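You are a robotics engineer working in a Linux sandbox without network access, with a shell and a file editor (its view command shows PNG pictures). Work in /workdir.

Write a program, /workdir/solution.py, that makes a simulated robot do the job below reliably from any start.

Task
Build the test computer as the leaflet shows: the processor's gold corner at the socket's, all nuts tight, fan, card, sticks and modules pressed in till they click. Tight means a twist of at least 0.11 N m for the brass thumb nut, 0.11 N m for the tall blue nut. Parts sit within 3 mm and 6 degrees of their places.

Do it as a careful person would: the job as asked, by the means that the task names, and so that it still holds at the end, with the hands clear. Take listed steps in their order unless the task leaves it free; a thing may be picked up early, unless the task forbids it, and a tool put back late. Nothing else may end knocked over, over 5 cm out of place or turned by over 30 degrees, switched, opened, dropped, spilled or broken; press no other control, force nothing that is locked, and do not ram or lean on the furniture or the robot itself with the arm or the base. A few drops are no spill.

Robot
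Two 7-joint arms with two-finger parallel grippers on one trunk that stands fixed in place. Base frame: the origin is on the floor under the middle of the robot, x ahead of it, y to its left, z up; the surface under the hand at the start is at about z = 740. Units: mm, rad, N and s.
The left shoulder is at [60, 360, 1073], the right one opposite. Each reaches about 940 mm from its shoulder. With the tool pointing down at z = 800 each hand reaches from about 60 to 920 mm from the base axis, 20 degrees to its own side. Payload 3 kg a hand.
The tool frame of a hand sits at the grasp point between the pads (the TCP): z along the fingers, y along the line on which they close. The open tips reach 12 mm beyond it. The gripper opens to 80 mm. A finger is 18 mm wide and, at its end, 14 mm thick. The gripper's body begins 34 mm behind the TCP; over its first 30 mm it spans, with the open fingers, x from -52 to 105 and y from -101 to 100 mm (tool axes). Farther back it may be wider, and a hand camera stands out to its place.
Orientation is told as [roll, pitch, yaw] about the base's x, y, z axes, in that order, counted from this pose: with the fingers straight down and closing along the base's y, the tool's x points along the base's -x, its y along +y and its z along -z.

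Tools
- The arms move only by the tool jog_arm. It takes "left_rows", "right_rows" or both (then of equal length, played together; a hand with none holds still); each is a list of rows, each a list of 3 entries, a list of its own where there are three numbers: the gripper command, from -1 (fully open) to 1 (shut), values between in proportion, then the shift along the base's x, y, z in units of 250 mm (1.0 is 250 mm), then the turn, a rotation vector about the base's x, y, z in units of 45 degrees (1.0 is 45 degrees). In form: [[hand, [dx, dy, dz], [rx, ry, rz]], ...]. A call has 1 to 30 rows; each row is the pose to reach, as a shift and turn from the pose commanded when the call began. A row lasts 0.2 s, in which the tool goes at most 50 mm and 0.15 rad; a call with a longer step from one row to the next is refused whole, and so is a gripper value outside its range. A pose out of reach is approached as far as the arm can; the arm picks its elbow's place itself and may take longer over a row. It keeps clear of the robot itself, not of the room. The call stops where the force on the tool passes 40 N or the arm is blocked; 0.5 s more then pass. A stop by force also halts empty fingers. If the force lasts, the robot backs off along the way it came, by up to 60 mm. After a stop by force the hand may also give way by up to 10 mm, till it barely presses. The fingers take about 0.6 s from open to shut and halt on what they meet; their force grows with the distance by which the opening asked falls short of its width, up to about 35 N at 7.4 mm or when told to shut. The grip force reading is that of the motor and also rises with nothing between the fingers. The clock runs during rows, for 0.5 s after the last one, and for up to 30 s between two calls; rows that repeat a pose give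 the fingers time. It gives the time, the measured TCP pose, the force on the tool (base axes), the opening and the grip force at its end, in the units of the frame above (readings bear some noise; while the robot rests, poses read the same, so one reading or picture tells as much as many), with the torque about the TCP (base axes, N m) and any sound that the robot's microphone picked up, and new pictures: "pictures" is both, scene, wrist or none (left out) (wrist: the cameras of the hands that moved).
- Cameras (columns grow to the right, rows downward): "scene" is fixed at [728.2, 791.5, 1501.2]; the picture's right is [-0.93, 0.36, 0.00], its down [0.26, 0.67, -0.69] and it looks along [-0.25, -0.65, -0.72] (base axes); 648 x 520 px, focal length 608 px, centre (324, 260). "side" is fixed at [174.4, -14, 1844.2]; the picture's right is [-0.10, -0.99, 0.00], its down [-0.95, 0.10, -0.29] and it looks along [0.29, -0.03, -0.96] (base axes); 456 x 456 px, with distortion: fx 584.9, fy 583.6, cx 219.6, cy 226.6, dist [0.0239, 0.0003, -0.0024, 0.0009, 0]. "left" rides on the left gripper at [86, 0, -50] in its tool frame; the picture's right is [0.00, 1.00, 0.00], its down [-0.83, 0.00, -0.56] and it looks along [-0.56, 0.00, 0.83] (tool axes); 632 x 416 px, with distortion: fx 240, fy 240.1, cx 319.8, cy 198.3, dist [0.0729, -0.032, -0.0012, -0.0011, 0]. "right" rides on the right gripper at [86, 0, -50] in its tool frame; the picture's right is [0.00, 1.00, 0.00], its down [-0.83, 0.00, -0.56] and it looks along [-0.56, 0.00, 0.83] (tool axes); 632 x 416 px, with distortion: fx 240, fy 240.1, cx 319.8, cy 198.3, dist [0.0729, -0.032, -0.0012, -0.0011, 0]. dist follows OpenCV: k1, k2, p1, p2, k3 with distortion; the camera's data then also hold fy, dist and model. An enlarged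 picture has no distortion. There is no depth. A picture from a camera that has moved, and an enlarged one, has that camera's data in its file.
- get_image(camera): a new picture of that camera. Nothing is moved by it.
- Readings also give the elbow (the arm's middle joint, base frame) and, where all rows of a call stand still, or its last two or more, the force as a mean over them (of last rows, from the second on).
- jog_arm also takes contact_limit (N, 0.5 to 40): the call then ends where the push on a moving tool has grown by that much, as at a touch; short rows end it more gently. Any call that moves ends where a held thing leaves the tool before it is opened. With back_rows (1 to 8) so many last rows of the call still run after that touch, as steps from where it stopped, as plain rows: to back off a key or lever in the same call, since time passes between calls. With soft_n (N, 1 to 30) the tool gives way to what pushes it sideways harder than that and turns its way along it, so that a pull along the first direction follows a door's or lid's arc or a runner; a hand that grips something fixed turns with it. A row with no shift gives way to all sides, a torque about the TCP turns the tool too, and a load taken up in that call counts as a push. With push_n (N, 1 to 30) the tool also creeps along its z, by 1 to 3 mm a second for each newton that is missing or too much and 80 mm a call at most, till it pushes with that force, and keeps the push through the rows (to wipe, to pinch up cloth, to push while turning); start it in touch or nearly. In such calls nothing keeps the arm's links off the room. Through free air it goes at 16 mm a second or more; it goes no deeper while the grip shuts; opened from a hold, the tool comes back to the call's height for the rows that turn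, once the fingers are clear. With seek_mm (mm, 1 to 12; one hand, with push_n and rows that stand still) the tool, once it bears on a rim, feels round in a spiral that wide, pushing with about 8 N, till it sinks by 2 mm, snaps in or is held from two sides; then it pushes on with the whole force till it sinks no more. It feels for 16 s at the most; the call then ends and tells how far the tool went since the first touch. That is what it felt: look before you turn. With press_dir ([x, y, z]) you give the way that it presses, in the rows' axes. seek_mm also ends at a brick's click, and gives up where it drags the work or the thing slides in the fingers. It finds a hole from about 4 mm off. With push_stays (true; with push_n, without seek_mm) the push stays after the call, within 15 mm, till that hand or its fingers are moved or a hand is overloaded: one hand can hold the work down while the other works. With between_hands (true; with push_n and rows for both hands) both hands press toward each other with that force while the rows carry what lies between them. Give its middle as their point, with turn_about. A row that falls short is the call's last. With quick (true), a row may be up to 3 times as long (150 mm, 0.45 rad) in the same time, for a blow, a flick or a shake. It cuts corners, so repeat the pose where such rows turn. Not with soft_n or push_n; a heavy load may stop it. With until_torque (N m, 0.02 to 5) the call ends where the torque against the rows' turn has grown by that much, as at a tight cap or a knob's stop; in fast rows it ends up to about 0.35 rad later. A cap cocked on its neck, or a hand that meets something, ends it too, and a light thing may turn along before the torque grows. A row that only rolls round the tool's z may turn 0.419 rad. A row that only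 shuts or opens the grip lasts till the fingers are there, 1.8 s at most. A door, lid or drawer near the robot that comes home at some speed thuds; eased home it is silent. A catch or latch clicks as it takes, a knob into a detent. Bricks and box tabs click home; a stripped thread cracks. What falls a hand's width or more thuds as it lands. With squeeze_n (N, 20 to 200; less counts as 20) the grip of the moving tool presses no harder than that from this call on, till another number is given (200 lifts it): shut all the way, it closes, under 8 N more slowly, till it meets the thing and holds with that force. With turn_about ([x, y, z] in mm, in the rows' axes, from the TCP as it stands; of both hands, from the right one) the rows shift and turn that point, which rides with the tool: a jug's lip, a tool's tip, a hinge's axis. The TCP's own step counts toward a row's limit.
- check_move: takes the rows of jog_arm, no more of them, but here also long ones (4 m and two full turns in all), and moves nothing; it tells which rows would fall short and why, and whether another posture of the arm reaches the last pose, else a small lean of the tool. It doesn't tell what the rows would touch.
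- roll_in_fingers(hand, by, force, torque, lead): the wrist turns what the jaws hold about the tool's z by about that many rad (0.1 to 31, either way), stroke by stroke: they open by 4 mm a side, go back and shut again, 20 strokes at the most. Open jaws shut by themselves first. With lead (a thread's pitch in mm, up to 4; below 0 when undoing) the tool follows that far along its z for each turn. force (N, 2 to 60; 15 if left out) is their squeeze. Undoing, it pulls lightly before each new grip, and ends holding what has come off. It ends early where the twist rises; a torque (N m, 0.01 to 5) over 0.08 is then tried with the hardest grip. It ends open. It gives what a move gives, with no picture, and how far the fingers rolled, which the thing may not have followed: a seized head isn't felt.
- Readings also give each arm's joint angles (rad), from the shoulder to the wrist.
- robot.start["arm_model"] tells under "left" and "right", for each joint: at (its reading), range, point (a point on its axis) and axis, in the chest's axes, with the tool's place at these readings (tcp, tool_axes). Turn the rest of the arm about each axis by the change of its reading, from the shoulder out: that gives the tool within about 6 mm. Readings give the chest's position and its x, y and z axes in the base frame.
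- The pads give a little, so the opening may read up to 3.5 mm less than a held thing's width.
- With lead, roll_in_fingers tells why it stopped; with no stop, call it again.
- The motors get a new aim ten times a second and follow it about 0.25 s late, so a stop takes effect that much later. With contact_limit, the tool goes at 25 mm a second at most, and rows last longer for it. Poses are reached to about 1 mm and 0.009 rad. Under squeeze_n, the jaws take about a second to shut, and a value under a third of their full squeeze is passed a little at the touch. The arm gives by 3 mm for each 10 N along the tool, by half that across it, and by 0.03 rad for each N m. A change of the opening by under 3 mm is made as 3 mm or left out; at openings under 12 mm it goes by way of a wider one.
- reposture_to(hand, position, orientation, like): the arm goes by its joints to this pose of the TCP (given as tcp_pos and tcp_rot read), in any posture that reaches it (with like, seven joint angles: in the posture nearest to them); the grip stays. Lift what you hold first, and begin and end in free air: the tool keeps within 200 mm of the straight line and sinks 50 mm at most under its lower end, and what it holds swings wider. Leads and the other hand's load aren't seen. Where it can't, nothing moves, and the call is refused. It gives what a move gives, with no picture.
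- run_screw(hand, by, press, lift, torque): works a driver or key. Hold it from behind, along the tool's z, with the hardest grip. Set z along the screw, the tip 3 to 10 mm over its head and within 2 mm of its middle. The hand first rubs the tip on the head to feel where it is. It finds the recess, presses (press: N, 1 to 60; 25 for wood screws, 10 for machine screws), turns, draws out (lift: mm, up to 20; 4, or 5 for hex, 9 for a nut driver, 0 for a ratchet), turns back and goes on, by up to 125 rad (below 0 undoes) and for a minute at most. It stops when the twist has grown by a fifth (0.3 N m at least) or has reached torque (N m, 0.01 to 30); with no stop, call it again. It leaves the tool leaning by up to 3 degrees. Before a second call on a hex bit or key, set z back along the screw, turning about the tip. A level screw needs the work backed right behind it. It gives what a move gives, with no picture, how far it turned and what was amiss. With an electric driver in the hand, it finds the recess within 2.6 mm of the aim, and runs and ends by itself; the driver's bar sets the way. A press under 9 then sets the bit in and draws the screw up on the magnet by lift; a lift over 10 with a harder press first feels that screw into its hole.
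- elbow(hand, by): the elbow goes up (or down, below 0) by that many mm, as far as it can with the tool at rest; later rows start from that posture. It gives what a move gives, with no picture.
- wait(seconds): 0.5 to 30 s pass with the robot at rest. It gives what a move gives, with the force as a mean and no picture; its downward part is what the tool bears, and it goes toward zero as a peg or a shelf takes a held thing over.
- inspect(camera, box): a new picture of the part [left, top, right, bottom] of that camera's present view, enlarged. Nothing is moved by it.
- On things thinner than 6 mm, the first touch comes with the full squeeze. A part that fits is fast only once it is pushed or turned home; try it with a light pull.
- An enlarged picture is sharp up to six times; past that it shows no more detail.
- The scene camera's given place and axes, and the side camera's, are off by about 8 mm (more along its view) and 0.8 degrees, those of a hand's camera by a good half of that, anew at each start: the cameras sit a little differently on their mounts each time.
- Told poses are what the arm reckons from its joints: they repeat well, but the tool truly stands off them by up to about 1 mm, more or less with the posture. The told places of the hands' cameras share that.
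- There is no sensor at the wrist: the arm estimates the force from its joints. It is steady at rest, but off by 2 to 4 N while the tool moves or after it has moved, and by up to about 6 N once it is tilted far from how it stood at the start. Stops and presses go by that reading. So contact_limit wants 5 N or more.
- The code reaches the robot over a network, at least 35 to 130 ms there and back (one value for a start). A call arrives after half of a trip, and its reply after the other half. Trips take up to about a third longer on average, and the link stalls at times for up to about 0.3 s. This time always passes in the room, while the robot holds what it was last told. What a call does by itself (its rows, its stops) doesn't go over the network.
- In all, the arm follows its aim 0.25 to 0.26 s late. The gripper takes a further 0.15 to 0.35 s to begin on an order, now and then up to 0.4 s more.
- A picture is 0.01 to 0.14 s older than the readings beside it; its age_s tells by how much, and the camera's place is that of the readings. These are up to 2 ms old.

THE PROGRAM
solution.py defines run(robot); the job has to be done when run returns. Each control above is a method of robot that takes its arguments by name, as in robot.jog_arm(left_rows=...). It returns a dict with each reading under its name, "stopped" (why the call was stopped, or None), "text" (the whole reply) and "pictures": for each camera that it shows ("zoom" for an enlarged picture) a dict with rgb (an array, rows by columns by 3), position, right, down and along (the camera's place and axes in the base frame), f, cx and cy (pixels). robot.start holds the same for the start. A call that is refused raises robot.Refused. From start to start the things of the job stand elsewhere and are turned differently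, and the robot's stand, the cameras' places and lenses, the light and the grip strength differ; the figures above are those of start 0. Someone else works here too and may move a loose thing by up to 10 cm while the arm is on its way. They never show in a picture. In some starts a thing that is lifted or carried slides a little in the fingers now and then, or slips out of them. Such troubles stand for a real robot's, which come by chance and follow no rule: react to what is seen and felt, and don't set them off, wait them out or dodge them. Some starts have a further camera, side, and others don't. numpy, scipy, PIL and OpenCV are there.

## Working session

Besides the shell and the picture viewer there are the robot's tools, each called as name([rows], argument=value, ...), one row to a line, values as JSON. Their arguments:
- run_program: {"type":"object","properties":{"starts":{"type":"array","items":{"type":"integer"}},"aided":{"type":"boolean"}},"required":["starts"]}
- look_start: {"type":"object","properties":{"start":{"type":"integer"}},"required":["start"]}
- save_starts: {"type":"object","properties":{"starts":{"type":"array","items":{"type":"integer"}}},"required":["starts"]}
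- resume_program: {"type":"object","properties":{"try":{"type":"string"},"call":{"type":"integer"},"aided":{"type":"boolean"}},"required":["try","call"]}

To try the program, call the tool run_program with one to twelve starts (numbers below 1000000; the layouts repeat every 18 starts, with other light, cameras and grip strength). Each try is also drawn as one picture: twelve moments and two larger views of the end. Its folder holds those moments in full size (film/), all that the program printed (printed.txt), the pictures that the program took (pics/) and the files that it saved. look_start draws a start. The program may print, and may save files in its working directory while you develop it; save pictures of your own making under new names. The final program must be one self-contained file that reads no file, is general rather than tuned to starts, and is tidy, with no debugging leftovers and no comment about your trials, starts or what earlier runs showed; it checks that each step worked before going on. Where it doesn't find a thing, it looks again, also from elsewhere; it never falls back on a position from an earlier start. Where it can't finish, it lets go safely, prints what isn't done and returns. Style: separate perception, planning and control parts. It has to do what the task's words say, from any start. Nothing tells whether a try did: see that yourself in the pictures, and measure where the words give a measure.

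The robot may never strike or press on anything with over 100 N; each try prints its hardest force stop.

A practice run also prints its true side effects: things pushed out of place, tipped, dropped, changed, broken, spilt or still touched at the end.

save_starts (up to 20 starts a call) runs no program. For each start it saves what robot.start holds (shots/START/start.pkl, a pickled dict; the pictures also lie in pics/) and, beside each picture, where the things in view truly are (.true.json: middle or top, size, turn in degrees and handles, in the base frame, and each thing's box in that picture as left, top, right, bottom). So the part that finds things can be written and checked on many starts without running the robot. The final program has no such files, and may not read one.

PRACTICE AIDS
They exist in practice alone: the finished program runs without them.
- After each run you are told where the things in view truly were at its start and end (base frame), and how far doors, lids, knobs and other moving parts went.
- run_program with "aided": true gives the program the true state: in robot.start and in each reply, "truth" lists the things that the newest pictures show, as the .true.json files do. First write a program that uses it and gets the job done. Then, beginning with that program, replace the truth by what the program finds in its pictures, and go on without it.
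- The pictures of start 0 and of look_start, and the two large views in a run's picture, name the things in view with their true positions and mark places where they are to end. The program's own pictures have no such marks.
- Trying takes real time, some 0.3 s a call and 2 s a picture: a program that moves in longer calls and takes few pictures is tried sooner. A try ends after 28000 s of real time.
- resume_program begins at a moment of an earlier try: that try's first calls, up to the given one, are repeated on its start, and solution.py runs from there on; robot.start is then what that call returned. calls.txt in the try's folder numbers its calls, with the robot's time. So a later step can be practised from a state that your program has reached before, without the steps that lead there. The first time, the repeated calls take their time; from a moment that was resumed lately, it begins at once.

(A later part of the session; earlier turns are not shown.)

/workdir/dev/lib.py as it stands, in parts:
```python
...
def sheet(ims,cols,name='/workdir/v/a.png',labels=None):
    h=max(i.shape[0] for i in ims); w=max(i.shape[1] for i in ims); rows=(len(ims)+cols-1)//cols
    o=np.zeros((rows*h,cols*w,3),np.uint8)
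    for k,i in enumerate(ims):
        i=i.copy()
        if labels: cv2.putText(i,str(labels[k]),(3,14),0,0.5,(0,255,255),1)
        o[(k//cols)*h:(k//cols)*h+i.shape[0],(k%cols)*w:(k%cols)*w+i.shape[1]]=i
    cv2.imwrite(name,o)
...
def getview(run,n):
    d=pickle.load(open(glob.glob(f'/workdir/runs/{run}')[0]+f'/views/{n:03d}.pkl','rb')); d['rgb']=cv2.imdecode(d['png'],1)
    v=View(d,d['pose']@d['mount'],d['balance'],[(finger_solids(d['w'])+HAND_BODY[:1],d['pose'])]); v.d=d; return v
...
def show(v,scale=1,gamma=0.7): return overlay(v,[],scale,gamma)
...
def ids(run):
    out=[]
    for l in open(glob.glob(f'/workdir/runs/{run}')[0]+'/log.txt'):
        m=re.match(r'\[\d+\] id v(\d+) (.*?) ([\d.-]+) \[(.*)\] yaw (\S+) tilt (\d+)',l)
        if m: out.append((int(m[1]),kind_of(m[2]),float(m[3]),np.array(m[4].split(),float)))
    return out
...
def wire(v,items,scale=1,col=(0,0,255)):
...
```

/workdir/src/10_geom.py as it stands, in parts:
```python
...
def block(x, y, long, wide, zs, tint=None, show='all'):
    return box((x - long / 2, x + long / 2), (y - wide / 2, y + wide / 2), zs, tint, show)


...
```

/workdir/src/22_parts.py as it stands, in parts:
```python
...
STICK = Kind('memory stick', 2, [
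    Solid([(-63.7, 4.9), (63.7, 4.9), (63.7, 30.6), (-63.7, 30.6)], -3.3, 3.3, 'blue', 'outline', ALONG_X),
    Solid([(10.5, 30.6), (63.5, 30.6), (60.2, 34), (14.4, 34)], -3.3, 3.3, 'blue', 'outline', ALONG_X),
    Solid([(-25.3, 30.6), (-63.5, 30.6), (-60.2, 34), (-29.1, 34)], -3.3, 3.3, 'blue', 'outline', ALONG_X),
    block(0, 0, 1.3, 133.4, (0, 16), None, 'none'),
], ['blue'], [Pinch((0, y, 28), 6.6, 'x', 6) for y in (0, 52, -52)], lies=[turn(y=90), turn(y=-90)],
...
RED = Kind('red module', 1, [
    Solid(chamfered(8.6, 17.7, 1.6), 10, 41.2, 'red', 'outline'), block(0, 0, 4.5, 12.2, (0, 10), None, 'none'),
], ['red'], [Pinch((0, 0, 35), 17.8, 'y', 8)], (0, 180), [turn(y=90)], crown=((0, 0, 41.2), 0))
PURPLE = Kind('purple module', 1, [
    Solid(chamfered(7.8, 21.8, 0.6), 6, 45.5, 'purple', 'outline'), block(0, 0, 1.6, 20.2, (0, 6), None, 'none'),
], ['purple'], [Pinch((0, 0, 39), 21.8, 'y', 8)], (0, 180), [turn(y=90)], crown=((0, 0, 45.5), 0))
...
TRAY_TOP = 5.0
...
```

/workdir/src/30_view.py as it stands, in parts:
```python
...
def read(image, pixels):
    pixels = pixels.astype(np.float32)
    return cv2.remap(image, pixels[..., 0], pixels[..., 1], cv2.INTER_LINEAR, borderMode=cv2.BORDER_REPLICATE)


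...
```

```bash
cd /workdir; python3 - <<'EOF'
exec(open('/workdir/dev/lib.py').read())
ims=[];lab=[]
for r,n in (('024_start91',201),('024_start91',202),('024_start93',216),('024_start93',217)):
    ims.append(show(getview(r,n),0.8)[:,100:400]); lab.append(f'{r[-2:]} {n}')
for r in ('024_start91','024_start92'):
    for n,k,m,p in ids(r):
        if k in(PURPLE,RED) and n<60 and m>.4: ims.append(show(getview(r,n),0.8)[:,100:400]); lab.append(f'{r[-2:]} {n} id')
for n,k,m,p in ids('024_start92'):
    if k is STICK and n<60 and m>.4: ims.append(show(getview('024_start92',n),0.8)[:,0:300]); lab.append(f'92 {n} id')
sheet(ims[:10],5,labels=lab)
EOF
```

```text
(no output)
```

View /workdir/v/a.png

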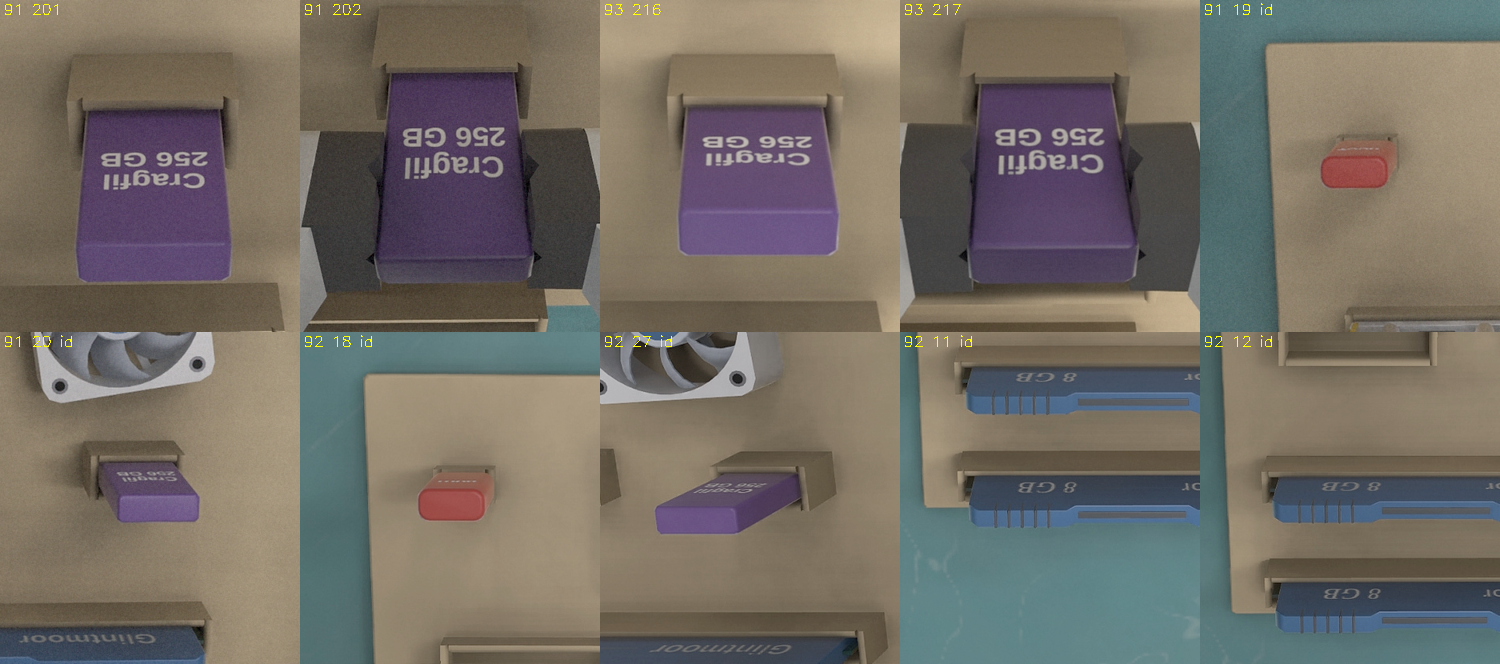

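```bash
cd /workdir; python3 - <<'EOF'
exec(open('/workdir/dev/lib.py').read())
ims=[];lab=[]
def H(h): return [block(40.3, -40.3, 10, 141, (TRAY_TOP, h[0])), block(82.3, -40.3, 10, 141, (TRAY_TOP, h[0])),
           block(40.5, 92.3, 64, 9, (TRAY_TOP, h[1])), block(-12.1, 4.6, 12, 28, (TRAY_TOP, h[2])),
           block(-67.9, -95.4, 9, 17, (TRAY_TOP, h[3])), block(-12.3, -73.5, 15, 56, (TRAY_TOP, h[4]))]
for r,n in (('024_start92',182),('024_start92',27),('024_start93',201),('024_start90',196)):
    v=getview(r,n); ims.append(wire(v,[(H((15,16,16,14,15)),v.d['state']['tray'])],1.1)); lab.append(f'{r[-2:]} {n}')
sheet(ims,2,labels=lab)
EOF
```

```text
(no output)
```

View /workdir/v/a.png

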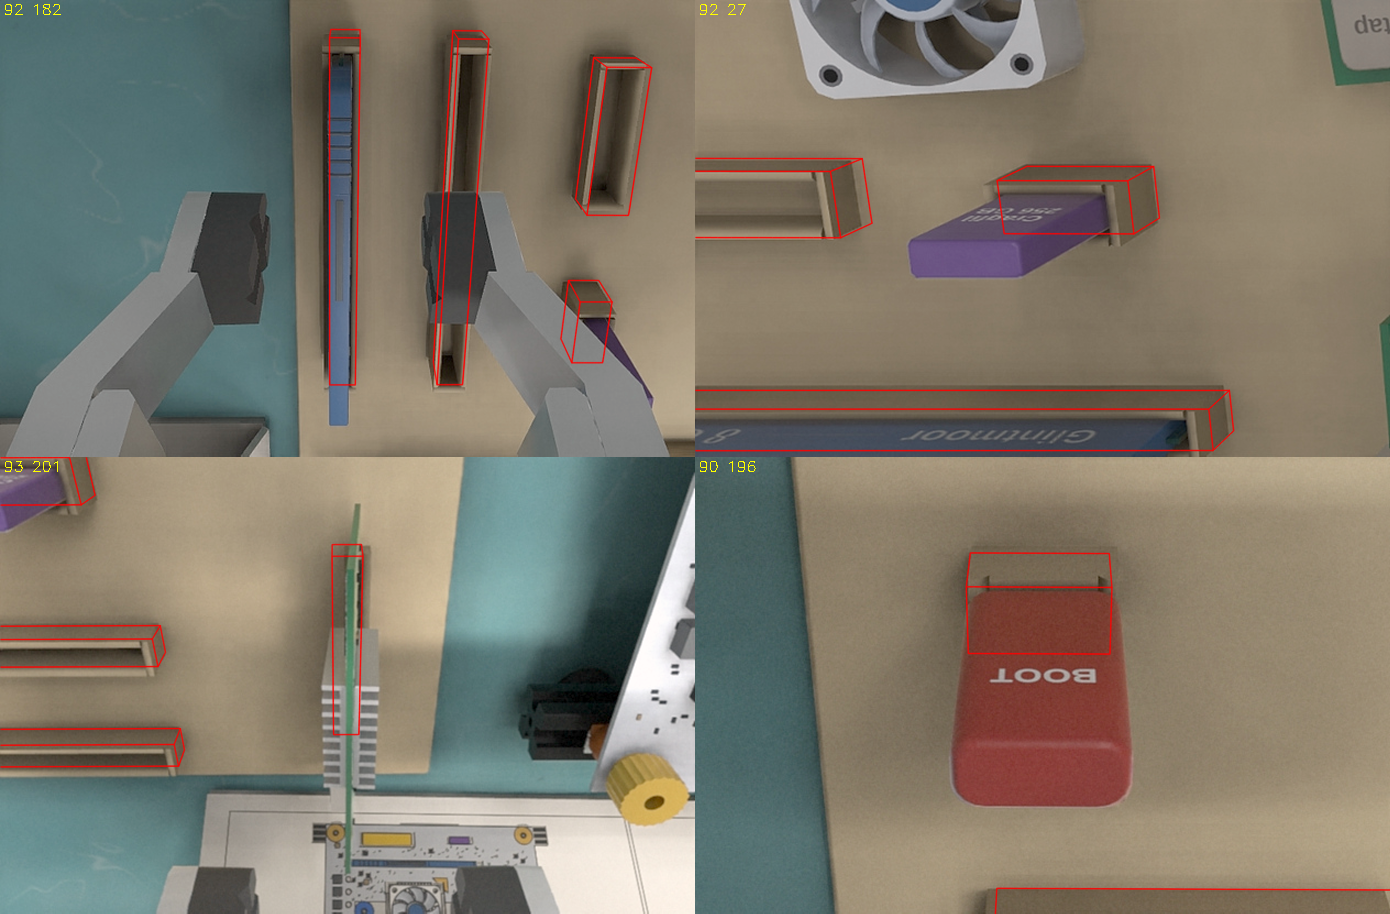

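```bash
cd /workdir; wc -l src/*; cat src/00_head.py src/10_geom.py src/20_robot.py
```

```text
    24 src/00_head.py
   192 src/10_geom.py
    43 src/20_robot.py
   202 src/22_parts.py
   236 src/30_view.py
    14 src/32_camera.py
   188 src/34_find.py
   125 src/36_scene.py
   125 src/40_arm.py
    72 src/42_clear.py
   352 src/44_plan.py
   135 src/50_hand.py
   108 src/52_eyes.py
   323 src/54_handling.py
   135 src/60_job.py
  2274 total
"""Builds the test computer of the leaflet with two arms and their hand cameras.

The file has these parts, each using only the ones before it:
geometry, the shapes of things, perception, planning, control and the job's steps.
Lengths are in mm and angles in degrees unless a name says otherwise.
"""
import copy
import functools
import itertools
from collections import namedtuple

import cv2
import numpy as np
from scipy.spatial.transform import Rotation


class Trouble(Exception):
    """A step did not work and cannot be mended where it was noticed."""


class BuildMoved(Trouble):
    """The frame, with all that is on it, is not where it was last seen."""


# ---------------------------------------------------------------------------
# Geometry
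# ---------------------------------------------------------------------------

UP = np.array([0.0, 0.0, 1.0])
DOWNWARD = np.diag([-1.0, 1.0, -1.0, 1.0])


def shift(x=0.0, y=0.0, z=0.0):
    pose = np.eye(4)
    pose[:3, 3] = x, y, z
    return pose


def turn(x=0.0, y=0.0, z=0.0):
    """The pose of a rotation vector."""
    pose = np.eye(4)
    pose[:3, :3] = Rotation.from_rotvec([x, y, z], degrees=True).as_matrix()
    return pose


def inverse(pose):
    return np.linalg.inv(pose)


def carry(pose, points):
    return np.asarray(points, float) @ pose[:3, :3].T + pose[:3, 3]


def placed(pose, position):
    """The same orientation at another position."""
    moved = pose.copy()
    moved[:3, 3] = position
    return moved


def at_height(pose, height):
    return placed(pose, (*pose[:2, 3], height))


def turn_between(start, end):
    """The rotation vector, in the outer axes, that takes one orientation to the other."""
    return Rotation.from_matrix(end[:3, :3] @ start[:3, :3].T).as_rotvec(degrees=True)


def length(vector):
    return float(np.linalg.norm(vector))


def unit(vectors):
    vectors = np.asarray(vectors, float)
    return vectors / np.maximum(np.linalg.norm(vectors, axis=-1, keepdims=True), 1e-9)


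def wrap(angle, period=360.0):
    return (angle + period / 2) % period - period / 2


def heading(vector):
    return float(np.degrees(np.arctan2(vector[1], vector[0])))


def angle_between(first, second):
    return float(np.degrees(np.arccos(np.clip(unit(first) @ unit(second), -1, 1))))


def aligning(start, end):
    """The least rotation that takes one direction to the other."""
    return turn(*unit(np.cross(start, end)) * angle_between(start, end))


class Solid:
    """A convex prism. Without height it is a mark on a surface.

    tint names its colour; show tells which edges a camera may rely on:
    'all', 'outline', 'top' or 'none'.
    """

    def __init__(self, outline, low, high, tint=None, show='all', at=None):
        outline = np.array(outline, float)
        at = np.eye(4) if at is None else at
        ahead = np.roll(outline, -1, 0)
        if np.sum(outline[:, 0] * ahead[:, 1] - outline[:, 1] * ahead[:, 0]) < 0:
            outline = outline[::-1]
        count = len(outline)
        along = unit(np.roll(outline, -1, 0) - outline)
        normals = np.vstack([np.c_[along[:, 1], -along[:, 0], np.zeros(count)], UP, -UP])
        top = carry(at, np.c_[outline, np.full(count, high)])
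        bottom = carry(at, np.c_[outline, np.full(count, low)])
        self.tint, self.show, self.flat = tint, show, high <= low
        self.corners = np.vstack([top, bottom])
        self.middle = self.corners.mean(0)
        self.radius = np.linalg.norm(self.corners - self.middle, axis=1).max()
        self.normals = normals @ at[:3, :3].T
        self.levels = np.sum(self.normals * np.vstack([top, top[0], bottom[0]]), 1)
        side = np.arange(count)
        self.starts = np.vstack([top, bottom, bottom])
        self.ends = np.vstack([np.roll(top, -1, 0), np.roll(bottom, -1, 0), top])
        self.faces = np.c_[np.r_[side, side, side],
                           np.r_[np.full(count, count), np.full(count, count + 1), np.roll(side, 1)]]
        self.group = np.repeat([0, 1, 2], count)
        self.smooth = (self.group == 2) & (count > 12)

    def moved(self, pose):
        other = copy.copy(self)
        other.corners, other.middle, other.starts, other.ends = (
            carry(pose, points) for points in (self.corners, self.middle, self.starts, self.ends))
        other.normals = self.normals @ pose[:3, :3].T
        other.levels = self.levels + other.normals @ pose[:3, 3]
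        return other

    def untinted(self):
        other = copy.copy(self)
        other.tint = None
        return other

    def distance(self, points):
        """A lower bound of each point's distance, negative inside."""
        return (points @ self.normals.T - self.levels).max(-1)

    def skin(self, gap=3.0):
        """Points on the edges, and more sparsely all over the faces."""
        points = [np.linspace(start, end, int(length(end - start) / gap) + 2)
                  for start, end in zip(self.starts, self.ends)]
        top, bottom = np.split(self.corners, 2)
        reach = np.arange(-self.radius, self.radius, 2.5 * gap)
        across = unit(top[1] - top[0])
        grid = np.array(list(itertools.product(reach, reach))) @ [across, np.cross(self.normals[-2], across)]
        grid = grid[self.distance(self.middle + grid) < 0]
        rim = np.vstack(points[:len(top)]) - top.mean(0)
        points += [ring.mean(0) + grid for ring in (top, bottom)]
        points += [middle + rim[::2] for middle in
                   np.linspace(top.mean(0), bottom.mean(0), int(length(top[0] - bottom[0]) / (2.5 * gap)) + 2)]
        points = np.vstack(points)
        return points[np.unique(np.round(points / (0.6 * gap)), axis=0, return_index=True)[1]]

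    def hides(self, eye, points, margin):
        """Which points the solid, grown by margin, hides from the eye."""
        room = self.levels + margin - self.normals @ eye
        rate = (points - eye) @ self.normals.T
        with np.errstate(divide='ignore', invalid='ignore'):
            crossing = room / rate
        enter = np.where(rate < 0, crossing, 0.0).max(1)
        leave = np.where(rate >= 0, crossing, 1.0).min(1)
        return enter < np.minimum(leave, 1.0)

    def edges_from(self, eye):
        """The edges to be seen from the eye: starts, ends and which are on the outline."""
        facing = self.normals @ eye > self.levels
        first, second = facing[self.faces].T
        if self.flat:
            keep = (self.group == 0) & second
            return self.starts[keep], self.ends[keep], np.ones(keep.sum(), bool)
        outline = first != second
        keep = {'all': outline | (first & second & ~self.smooth), 'outline': outline,
                'top': (self.group == 0) & second}[self.show]
        return self.starts[keep], self.ends[keep], outline[keep]


def moved(solids, pose):
    return [solid.moved(pose) for solid in solids]


def box(xs, ys, zs, tint=None, show='all', at=None):
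    outline = [(xs[0], ys[0]), (xs[1], ys[0]), (xs[1], ys[1]), (xs[0], ys[1])]
    return Solid(outline, zs[0], zs[1], tint, show, at)


def block(x, y, long, wide, zs, tint=None, show='all'):
    return box((x - long / 2, x + long / 2), (y - wide / 2, y + wide / 2), zs, tint, show)


def rod(x, y, diameter, zs, tint=None, show='all', at=None):
    angles = np.linspace(0, 2 * np.pi, 32, endpoint=False)
    outline = np.c_[np.cos(angles), np.sin(angles)] * diameter / 2 * 1.003 + (x, y)
    return Solid(outline, zs[0], zs[1], tint, show, at)


class Seam:
    """A lone straight edge that a camera may rely on."""

    flat, show, tint = True, 'all', None

    def __init__(self, start, end):
        self.starts, self.ends = np.array([start], float), np.array([end], float)
        self.middle = (self.starts[0] + self.ends[0]) / 2
        self.radius = length(self.ends[0] - self.middle)

    def edges_from(self, eye):
        return self.starts, self.ends, np.array([False])


# ---------------------------------------------------------------------------
# Shapes: the hand
# ---------------------------------------------------------------------------

TABLE = 740.0
OPEN = 80.0
FINGER_TIP = 12.0
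CAMERA_MOUNT = shift(86, 0, -50) @ turn(y=-34.25) @ turn(z=90)
# Outlines in (y, z) become prisms along x in this frame.
ALONG_X = np.array([[0, 0, 1, 0], [1, 0, 0, 0], [0, 1, 0, 0], [0, 0, 0, 1.0]])
# Outlines in (z, x) become prisms along y in this frame.
ALONG_Y = np.array([[0, 1, 0, 0], [0, 0, 1, 0], [1, 0, 0, 0], [0, 0, 0, 1.0]])

# Crisp edges of one finger, with y counted outward from its pad's face.
FINGER_SEAMS = [((7, 1.5, 11), (7, 12.5, 11)), ((9, 9.42, -4.6), (9, 9.42, 6.4)),
                ((9, 14.32, -4.6), (9, 14.32, 6.4)), ((-9, 0.7, -5.54), (-9, 7, -5.54)),
                ((8, 8.02, -6.19), (-8, 8.02, -6.19)), ((9.04, 15.64, -6.15), (9.93, 21.72, -16.65)),
                ((-8.83, 7.97, -6.15), (-9.9, 15.19, -18.65)), ((-9, 0.12, -5.1), (-9, 0.12, 0.4))]
PAD_OUTLINE = [(-6, -9), (7.5, -9), (11, -7), (12, -4), (12, 4), (11, 7), (7.5, 9), (-6, 9)]
SHANK_OUTLINE = [(8, -6), (15.6, -6), (27, -25), (27, -35), (14, -35)]
PALM_OUTLINE = [(-93, -34), (93, -34), (101, -44), (104, -108), (-104, -108), (-101, -44)]
HAND_BODY = [Solid(PALM_OUTLINE, -19.5, 19.5, at=ALONG_X), box((-53, -20), (-18, 18), (-90, -44)),
             box((70, 109), (-17, 17), (-82, -47)), box((20, 75), (-8, 8), (-100, -68)),
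             box((-26, 26), (-70, 70), (-100, -60)), rod(0, 0, 110, (-210, -105))]


def finger_seams(width):
    return [Seam(*[(x, side * (y + width / 2), z) for x, y, z in seam]) for seam in FINGER_SEAMS for side in (-1, 1)]


def finger_solids(width):
    solids = []
    for side in (-1, 1):
        solids.append(Solid(PAD_OUTLINE, *sorted((side * width / 2, side * (width / 2 + 14.3))), at=ALONG_Y))
        solids.append(Solid([(side * (y + width / 2), z) for y, z in SHANK_OUTLINE], -10.5, 10.5, at=ALONG_X))
    return solids


def tool_pose(position, yaw=0.0, pitch=0.0):
    """The tool pointing down, turned by yaw; a pitch brings its camera's view nearer to straight down."""
    return shift(*position) @ turn(z=yaw) @ turn(y=pitch) @ DOWNWARD
```

```bash
cd /workdir; cat src/22_parts.py
```

```text
# ---------------------------------------------------------------------------
# Shapes: the parts and the bench
#
# Each part is drawn as it sits in the finished computer: x away from the frame's
# label, z up, the origin in the middle of its underside.
# ---------------------------------------------------------------------------

def chamfered(long, wide, corner):
    x, y = long / 2, wide / 2
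    return [(corner - x, -y), (x - corner, -y), (x, corner - y), (x, y - corner),
            (x - corner, y), (corner - x, y), (-x, y - corner), (-x, corner - y)]


class Pinch:
    """A way to take a part: the spot between the pads, the part's width there and the axis on
    which they close. The TCP may stay short of the spot by up to slack; the fingers open by play."""

    def __init__(self, spot, width, axis, slack, play=8.0):
        self.spot, self.width, self.slack, self.play = np.array(spot, float), width, slack, play
        self.axis = np.eye(3)['xyz'.index(axis)]


class Kind:
    """What is known of a sort of part.

    tints are the colours that give it away, turns the yaws at which it looks and fits the same
    (ANY_TURN for a round one) and lies the other ways in which it may come to rest. A part that is
    pressed in has a crown: where shut fingers can push it, and with which yaw.
    """

    def __init__(self, name, count, solids, tints, pinches=(), turns=(0,), lies=(), crown=None):
        self.name, self.count, self.solids, self.tints = name, count, solids, tints
        self.pinches, self.turns, self.round, self.crown = pinches, turns, turns is ANY_TURN, crown
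        self.bodies = [solid for solid in solids if not solid.flat]
        self.against_board = [solid.untinted() if solid.tint == 'grey' else solid for solid in solids]
        self.corners = np.vstack([solid.corners for solid in self.bodies])
        self.middle = (self.corners.min(0) + self.corners.max(0)) / 2
        self.radius = np.linalg.norm(self.corners - self.middle, axis=1).max()
        self.skin = np.vstack([solid.skin() for solid in self.bodies])
        self.rests = [np.eye(4)] + [self.resting(pose @ shift(*-self.middle)) for pose in lies]

    def resting(self, pose):
        """The pose, lowered or raised till the part rests on the level of the origin."""
        return shift(z=-carry(pose, self.corners)[:, 2].min()) @ pose


ANY_TURN = tuple(range(0, 360, 15))
CORNER_STUDS = [(x, y) for x in (76, -76) for y in (96, -96)]
RAIL_TOP, FRAME_STUD_TOP, SPACER_HEIGHT = 28.0, 53.5, 14.0
BOARD_TOP, SOCKET_FLOOR, SLOT_FLOOR, BOARD_STUD_TOP = 1.6, 5.6, 3.5, 31.4
SOCKET = (0, -18)
SINK_STUDS = [(0, 32), (0, -68)]
STICK_SLOTS = [(46, -18), (-46, -18)]
CARD_SLOT, RED_SLOT, PURPLE_SLOT, YELLOW_SLOT = (0.3, 74), (70, 46), (-70, 30), (-70, -44)
PROCESSOR_TOP, SINK_EAR_TOP, SINK_TOP = 5.0, 7.5, 25.8

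FRAME = Kind('frame', 1, [
    *[block(x, 0, 19.4, 240, (8, 27.6), 'dark', 'outline') for x in (-76, 76)],
    *[block(0, y, 132.6, 19.4, (8, 27.6), 'dark', 'outline') for y in (-59.7, 59.7)],
    *[block(x, y, 11.4, 15.9, (RAIL_TOP, RAIL_TOP), 'light') for x, y in CORNER_STUDS],
    *[rod(x, y, 5, (RAIL_TOP, FRAME_STUD_TOP), None, 'outline') for x, y in CORNER_STUDS],
    *[rod(x, y, 18, (0, 8), None, 'none') for x, y in CORNER_STUDS],
    box((14, 22), (-22, 22), (86.3, 86.3), 'orange', 'none', turn(y=-90)),
], ['dark'], turns=(0, 180))

BOARD = Kind('mainboard', 1, [
    block(0, 0, 170, 212, (0.2, BOARD_TOP), 'light', 'outline'),
    block(74.5, -18, 20.4, 75.5, (BOARD_TOP, 28.3)),
    *[rod(x, y, size, (BOARD_TOP, BOARD_TOP), tint) for x, y in CORNER_STUDS
      for size, tint in ((10.9, 'gold'), (6.1, None))],
    *[block(*slot, 6.9, 139, (BOARD_TOP, 8.6), 'dark', 'outline') for slot in STICK_SLOTS],
    block(*CARD_SLOT, 61.6, 8, (BOARD_TOP, 11.5), 'dark', 'outline'),
    block(*PURPLE_SLOT, 6.9, 25.5, (BOARD_TOP, 8.6), 'dark', 'outline'),
    block(*YELLOW_SLOT, 15.4, 56.2, (BOARD_TOP, 12.6), 'dark', 'outline'),
    block(*RED_SLOT, 10.5, 18.2, (BOARD_TOP, 11.5), None, 'outline'),
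    block(*SOCKET, 46, 46, (BOARD_TOP, SOCKET_FLOOR), 'dark', 'outline'),
    block(*SOCKET, 32.1, 32.1, (SOCKET_FLOOR, SOCKET_FLOOR), 'gold'),
    Solid([(-17.5, 14.6), (-32.3, 14.6), (-32.3, -0.2)], BOARD_TOP, BOARD_TOP, 'gold'),
    block(-19.9, 94, 29.9, 13.9, (BOARD_TOP, 6.4)), rod(30, 94, 19.4, (BOARD_TOP, 4.4), None, 'outline'),
    block(0, -90, 70, 20, (BOARD_TOP, 10), None, 'none'),
    *[rod(x, y, 10, (BOARD_TOP, 13.1), None, 'none') for x, y in SINK_STUDS],
    *[rod(x, y, 5, (13.1, BOARD_STUD_TOP), None, 'none') for x, y in SINK_STUDS],
], ['light'], [Pinch((*SINK_STUDS[0], 15.5), 10, 'y', 0), Pinch((74.5, -10, 25), 20.4, 'x', 4)])

SPACER = Kind('spacer', 4, [
    rod(0, 0, 14, (0, SPACER_HEIGHT), 'orange', 'outline'), rod(0, 0, 5.9, (SPACER_HEIGHT, SPACER_HEIGHT)),
], ['orange'], [Pinch((0, 0, 10), 14, 'y', 8)], ANY_TURN, [turn(y=90), turn(y=-90)])

BRASS_NUT = Kind('brass nut', 4, [
    rod(0, 0, 13.4, (0, 3.7), 'gold', 'outline'), rod(0, 0, 18.5, (3.7, 14.8), 'gold', 'outline'),
    rod(0, 0, 5.6, (14.8, 14.8)), rod(0, 0, 5.6, (0, 0), at=turn(x=180)),
], ['gold'], [Pinch((0, 0, 12), 18.5, 'y', 9)], ANY_TURN, [turn(y=90), turn(y=180)])

BLUE_NUT = Kind('blue nut', 2, [
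    rod(0, 0, 13, (0, 20), 'blue', 'outline'), rod(0, 0, 18.6, (20, 31), 'blue', 'outline'),
    rod(0, 0, 5.6, (31, 31)), rod(0, 0, 5.6, (0, 0), at=turn(x=180)),
], ['blue'], [Pinch((0, 0, 27), 18.6, 'y', 9), Pinch((0, 0, 15.5), 31, 'z', 9)], ANY_TURN, [turn(y=81.5), turn(y=180)])

PROCESSOR = Kind('processor', 1, [
    Solid([(-19.9, -19.9), (19.9, -19.9), (19.9, 19.9), (-14, 19.9), (-19.9, 14)], 0, 1.6, 'green', 'outline'),
    Solid(chamfered(33, 33, 1.7), 1.6, 4.6, 'grey', 'outline'),
    Solid([(-14.6, 14.6), (-14.6, 2.9), (-2.9, 14.6)], PROCESSOR_TOP, PROCESSOR_TOP, 'gold'),
], ['green', 'grey'], [
    *[Pinch((0, 0, 13.7), 33, axis, 0, 4.5) for axis in 'yx'], *[Pinch((0, 0, 11), 40, axis, 2) for axis in 'yx']])

SINK = Kind('heat sink', 1, [
    block(0, 0, 56.2, 58.2, (3.5, SINK_TOP), 'grey', 'outline'), block(0, 0, 18.1, 118.2, (3.5, SINK_EAR_TOP), 'grey'),
    block(0, 0, 34, 34, (0, 3.5), None, 'none'),
    *[rod(0, y, 6.1, (SINK_EAR_TOP, SINK_EAR_TOP)) for y in (-50, 50)],
    *[block(x * a, y * b, c, d, (SINK_TOP, 29.3), 'dark', 'outline') for x in (-1, 1) for y in (-1, 1)
      for a, b, c, d in ((26.7, 22.7, 2.3, 10.3), (22.7, 26.7, 10.3, 2.3))],
], ['grey'], [Pinch((0, 0, 22), 56.2, 'x', 6), Pinch((0, 0, 24), 58.2, 'y', 6)], (0, 180))

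FAN = Kind('fan', 1, [
    Solid(chamfered(50, 50, 3.2), 0, 14.9, 'grey'), rod(0, 0, 46.8, (14.9, 14.9)),
    rod(0, 0, 15.4, (14.9, 14.9), 'blue', 'none'),
    *[rod(x, y, 4.7, (14.9, 14.9)) for x in (-20, 20) for y in (-20, 20)],
], ['grey', 'blue'], [Pinch((0, 0, 15), 50, axis, 4) for axis in 'xy'], (0, 90, 180, 270),
    crown=((0, 0, 14.9), 0))

STICK = Kind('memory stick', 2, [
    Solid([(-63.7, 4.9), (63.7, 4.9), (63.7, 30.6), (-63.7, 30.6)], -3.3, 3.3, 'blue', 'outline', ALONG_X),
    Solid([(10.5, 30.6), (63.5, 30.6), (60.2, 34), (14.4, 34)], -3.3, 3.3, 'blue', 'outline', ALONG_X),
    Solid([(-25.3, 30.6), (-63.5, 30.6), (-60.2, 34), (-29.1, 34)], -3.3, 3.3, 'blue', 'outline', ALONG_X),
    block(0, 0, 1.3, 133.4, (0, 16), None, 'none'),
], ['blue'], [Pinch((0, y, 28), 6.6, 'x', 6) for y in (0, 52, -52)], lies=[turn(y=90), turn(y=-90)],
    crown=((0, -6, 30.6), 0))

CARD = Kind('network card', 1, [
    box((-46.1, 46.1), (-0.8, 0.8), (9, 62.2), 'green', 'outline'),
    box((-16, 16), (-7, 7), (26.3, 58.6), 'grey', 'outline'),
    box((26.5, 45.4), (-6, -0.8), (21, 36)), box((-28.2, 28.2), (-0.8, 0.8), (0, 9), None, 'none'),
], ['green'], [Pinch((0, 0, 50), 14, 'y', 6)], lies=[turn(x=90), turn(x=-90)], crown=((0, 0, 62.2), 90))

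RED = Kind('red module', 1, [
    Solid(chamfered(8.6, 17.7, 1.6), 10, 41.2, 'red', 'outline'), block(0, 0, 4.5, 12.2, (0, 10), None, 'none'),
], ['red'], [Pinch((0, 0, 35), 17.8, 'y', 8)], (0, 180), [turn(y=90)], crown=((0, 0, 41.2), 0))

PURPLE = Kind('purple module', 1, [
    Solid(chamfered(7.8, 21.8, 0.6), 6, 45.5, 'purple', 'outline'), block(0, 0, 1.6, 20.2, (0, 6), None, 'none'),
], ['purple'], [Pinch((0, 0, 39), 21.8, 'y', 8)], (0, 180), [turn(y=90)], crown=((0, 0, 45.5), 0))

YELLOW = Kind('yellow module', 1, [
    block(0, 0, 13, 50.2, (35.5, 37.5), 'gold', 'outline'), block(5.5, 0, 2, 46.2, (13.5, 35.4), 'gold', 'outline'),
    *[block(0, y, 13, 2, (13.5, 35.5), 'gold', 'outline') for y in (-24.1, 24.1)],
    block(0, 0, 9.2, 50.7, (0, 9.4), 'grey', 'outline'), block(0, 0, 12.8, 52, (9.4, 13.5), 'grey', 'outline'),
    block(1, 0, 7, 9.6, (20.5, 30.5), 'plain', 'none'), *[rod(0, y, 5, (13.5, 24), 'plain', 'none') for y in (-14, 14)],
], ['gold'], [Pinch((0, 0, 28), 51, 'y', 12), Pinch((0, 0, 17), 51, 'y', 9), Pinch((0, 0, 18.8), 37.5, 'z', 9)],
    lies=[turn(y=90), turn(y=-90)], crown=((0, 0, 37.5), 0))

KINDS = [BOARD, FRAME, STICK, CARD, YELLOW, FAN, SINK, PROCESSOR, RED, PURPLE, BLUE_NUT, BRASS_NUT, SPACER]
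KEYED = [STICK, CARD, YELLOW]
TOPPLING = KEYED + [RED, PURPLE]


class Place:
    """Where a part belongs, in the frame's axes.

    Coming down, the part meets its stud or slot at entry above that, and it is surely
    on or in it at inside. There it is left to slide, or it is pressed or screwed home.
    """

    def __init__(self, kind, spot, height, entry, inside, fixing=None):
        self.kind, self.pose = kind, shift(*spot, height)
        self.entry, self.inside, self.fixing = entry, inside, fixing


BOARD_LEVEL = RAIL_TOP + SPACER_HEIGHT + 0.2
SINK_LEVEL = BOARD_LEVEL + SOCKET_FLOOR + PROCESSOR_TOP
SLOT_LEVEL = BOARD_LEVEL + SLOT_FLOOR
FRAME_PLACE = Place(FRAME, (0, 0), 0, 0, 0)
BOARD_PLACE = Place(BOARD, (0, 0), BOARD_LEVEL, FRAME_STUD_TOP - BOARD_LEVEL, 6)

# The leaflet's steps; within one step the order is free.
STEPS = [
    [Place(SPACER, stud, RAIL_TOP, FRAME_STUD_TOP - RAIL_TOP, 12) for stud in CORNER_STUDS],
    [BOARD_PLACE],
    [Place(BRASS_NUT, stud, BOARD_LEVEL + BOARD_TOP, 9.7, 7.3, 'screw') for stud in CORNER_STUDS],
    [Place(PROCESSOR, SOCKET, BOARD_LEVEL + SOCKET_FLOOR, 4, 3.5)],
    [Place(SINK, SOCKET, SINK_LEVEL, 17.3, 5)],
    [Place(BLUE_NUT, stud, SINK_LEVEL + SINK_EAR_TOP, 13.3, 11, 'screw') for stud in SINK_STUDS],
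    [Place(FAN, SOCKET, SINK_LEVEL + SINK_TOP, 5, 3, 'press')],
    [Place(STICK, slot, SLOT_LEVEL, 5.1, 3.3, 'press') for slot in STICK_SLOTS],
    [Place(CARD, CARD_SLOT, SLOT_LEVEL, 8, 5, 'press')],
    [Place(RED, RED_SLOT, SLOT_LEVEL, 8, 5, 'press')],
    [Place(PURPLE, PURPLE_SLOT, SLOT_LEVEL, 5.1, 3.3, 'press')],
    [Place(YELLOW, YELLOW_SLOT, SLOT_LEVEL, 9.1, 6.5, 'press')],
]

# The bench and what is fixed on it, about the middle of the parts tray. Walls bound it at the rear and right.
TRAY_TOP = 5.0
TRAY = Kind('tray', 1, [block(0, 0, 199, 249, (0, TRAY_TOP), 'tan', 'outline')], ['tan'], turns=(0, 180))
BENCH_X, BENCH_Y = (-235, 305), (-300, 850)
PEDESTAL = block(-61.7, 84.5, 30, 30, (TRAY_TOP, 14))
HOLDERS = [block(40.3, -40.3, 10, 141, (TRAY_TOP, 15)), block(82.3, -40.3, 10, 141, (TRAY_TOP, 15)),
           block(40.5, 92.3, 64, 9, (TRAY_TOP, 16)), block(-12.1, 4.6, 12, 28, (TRAY_TOP, 16)),
           block(-67.9, -95.4, 9, 17, (TRAY_TOP, 14)), block(-12.3, -73.5, 15, 56, (TRAY_TOP, 15))]
BOARD_REST = [block(-4.5, 555, 121, 150, (0, 4)), block(-4.5, 495, 121, 16, (4, 16)), block(-4.5, 615, 121, 16, (4, 16))]
LEAFLET = Solid([(0, 107), (0, 305), (335, 305)], 64, 491, at=ALONG_Y)
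NEXT_BENCH = [box((-300, 900), (BENCH_Y[1] + 15, 1500), (0, 70)), box((-300, 900), (BENCH_Y[1] + 190, 1500), (0, 400))]
```

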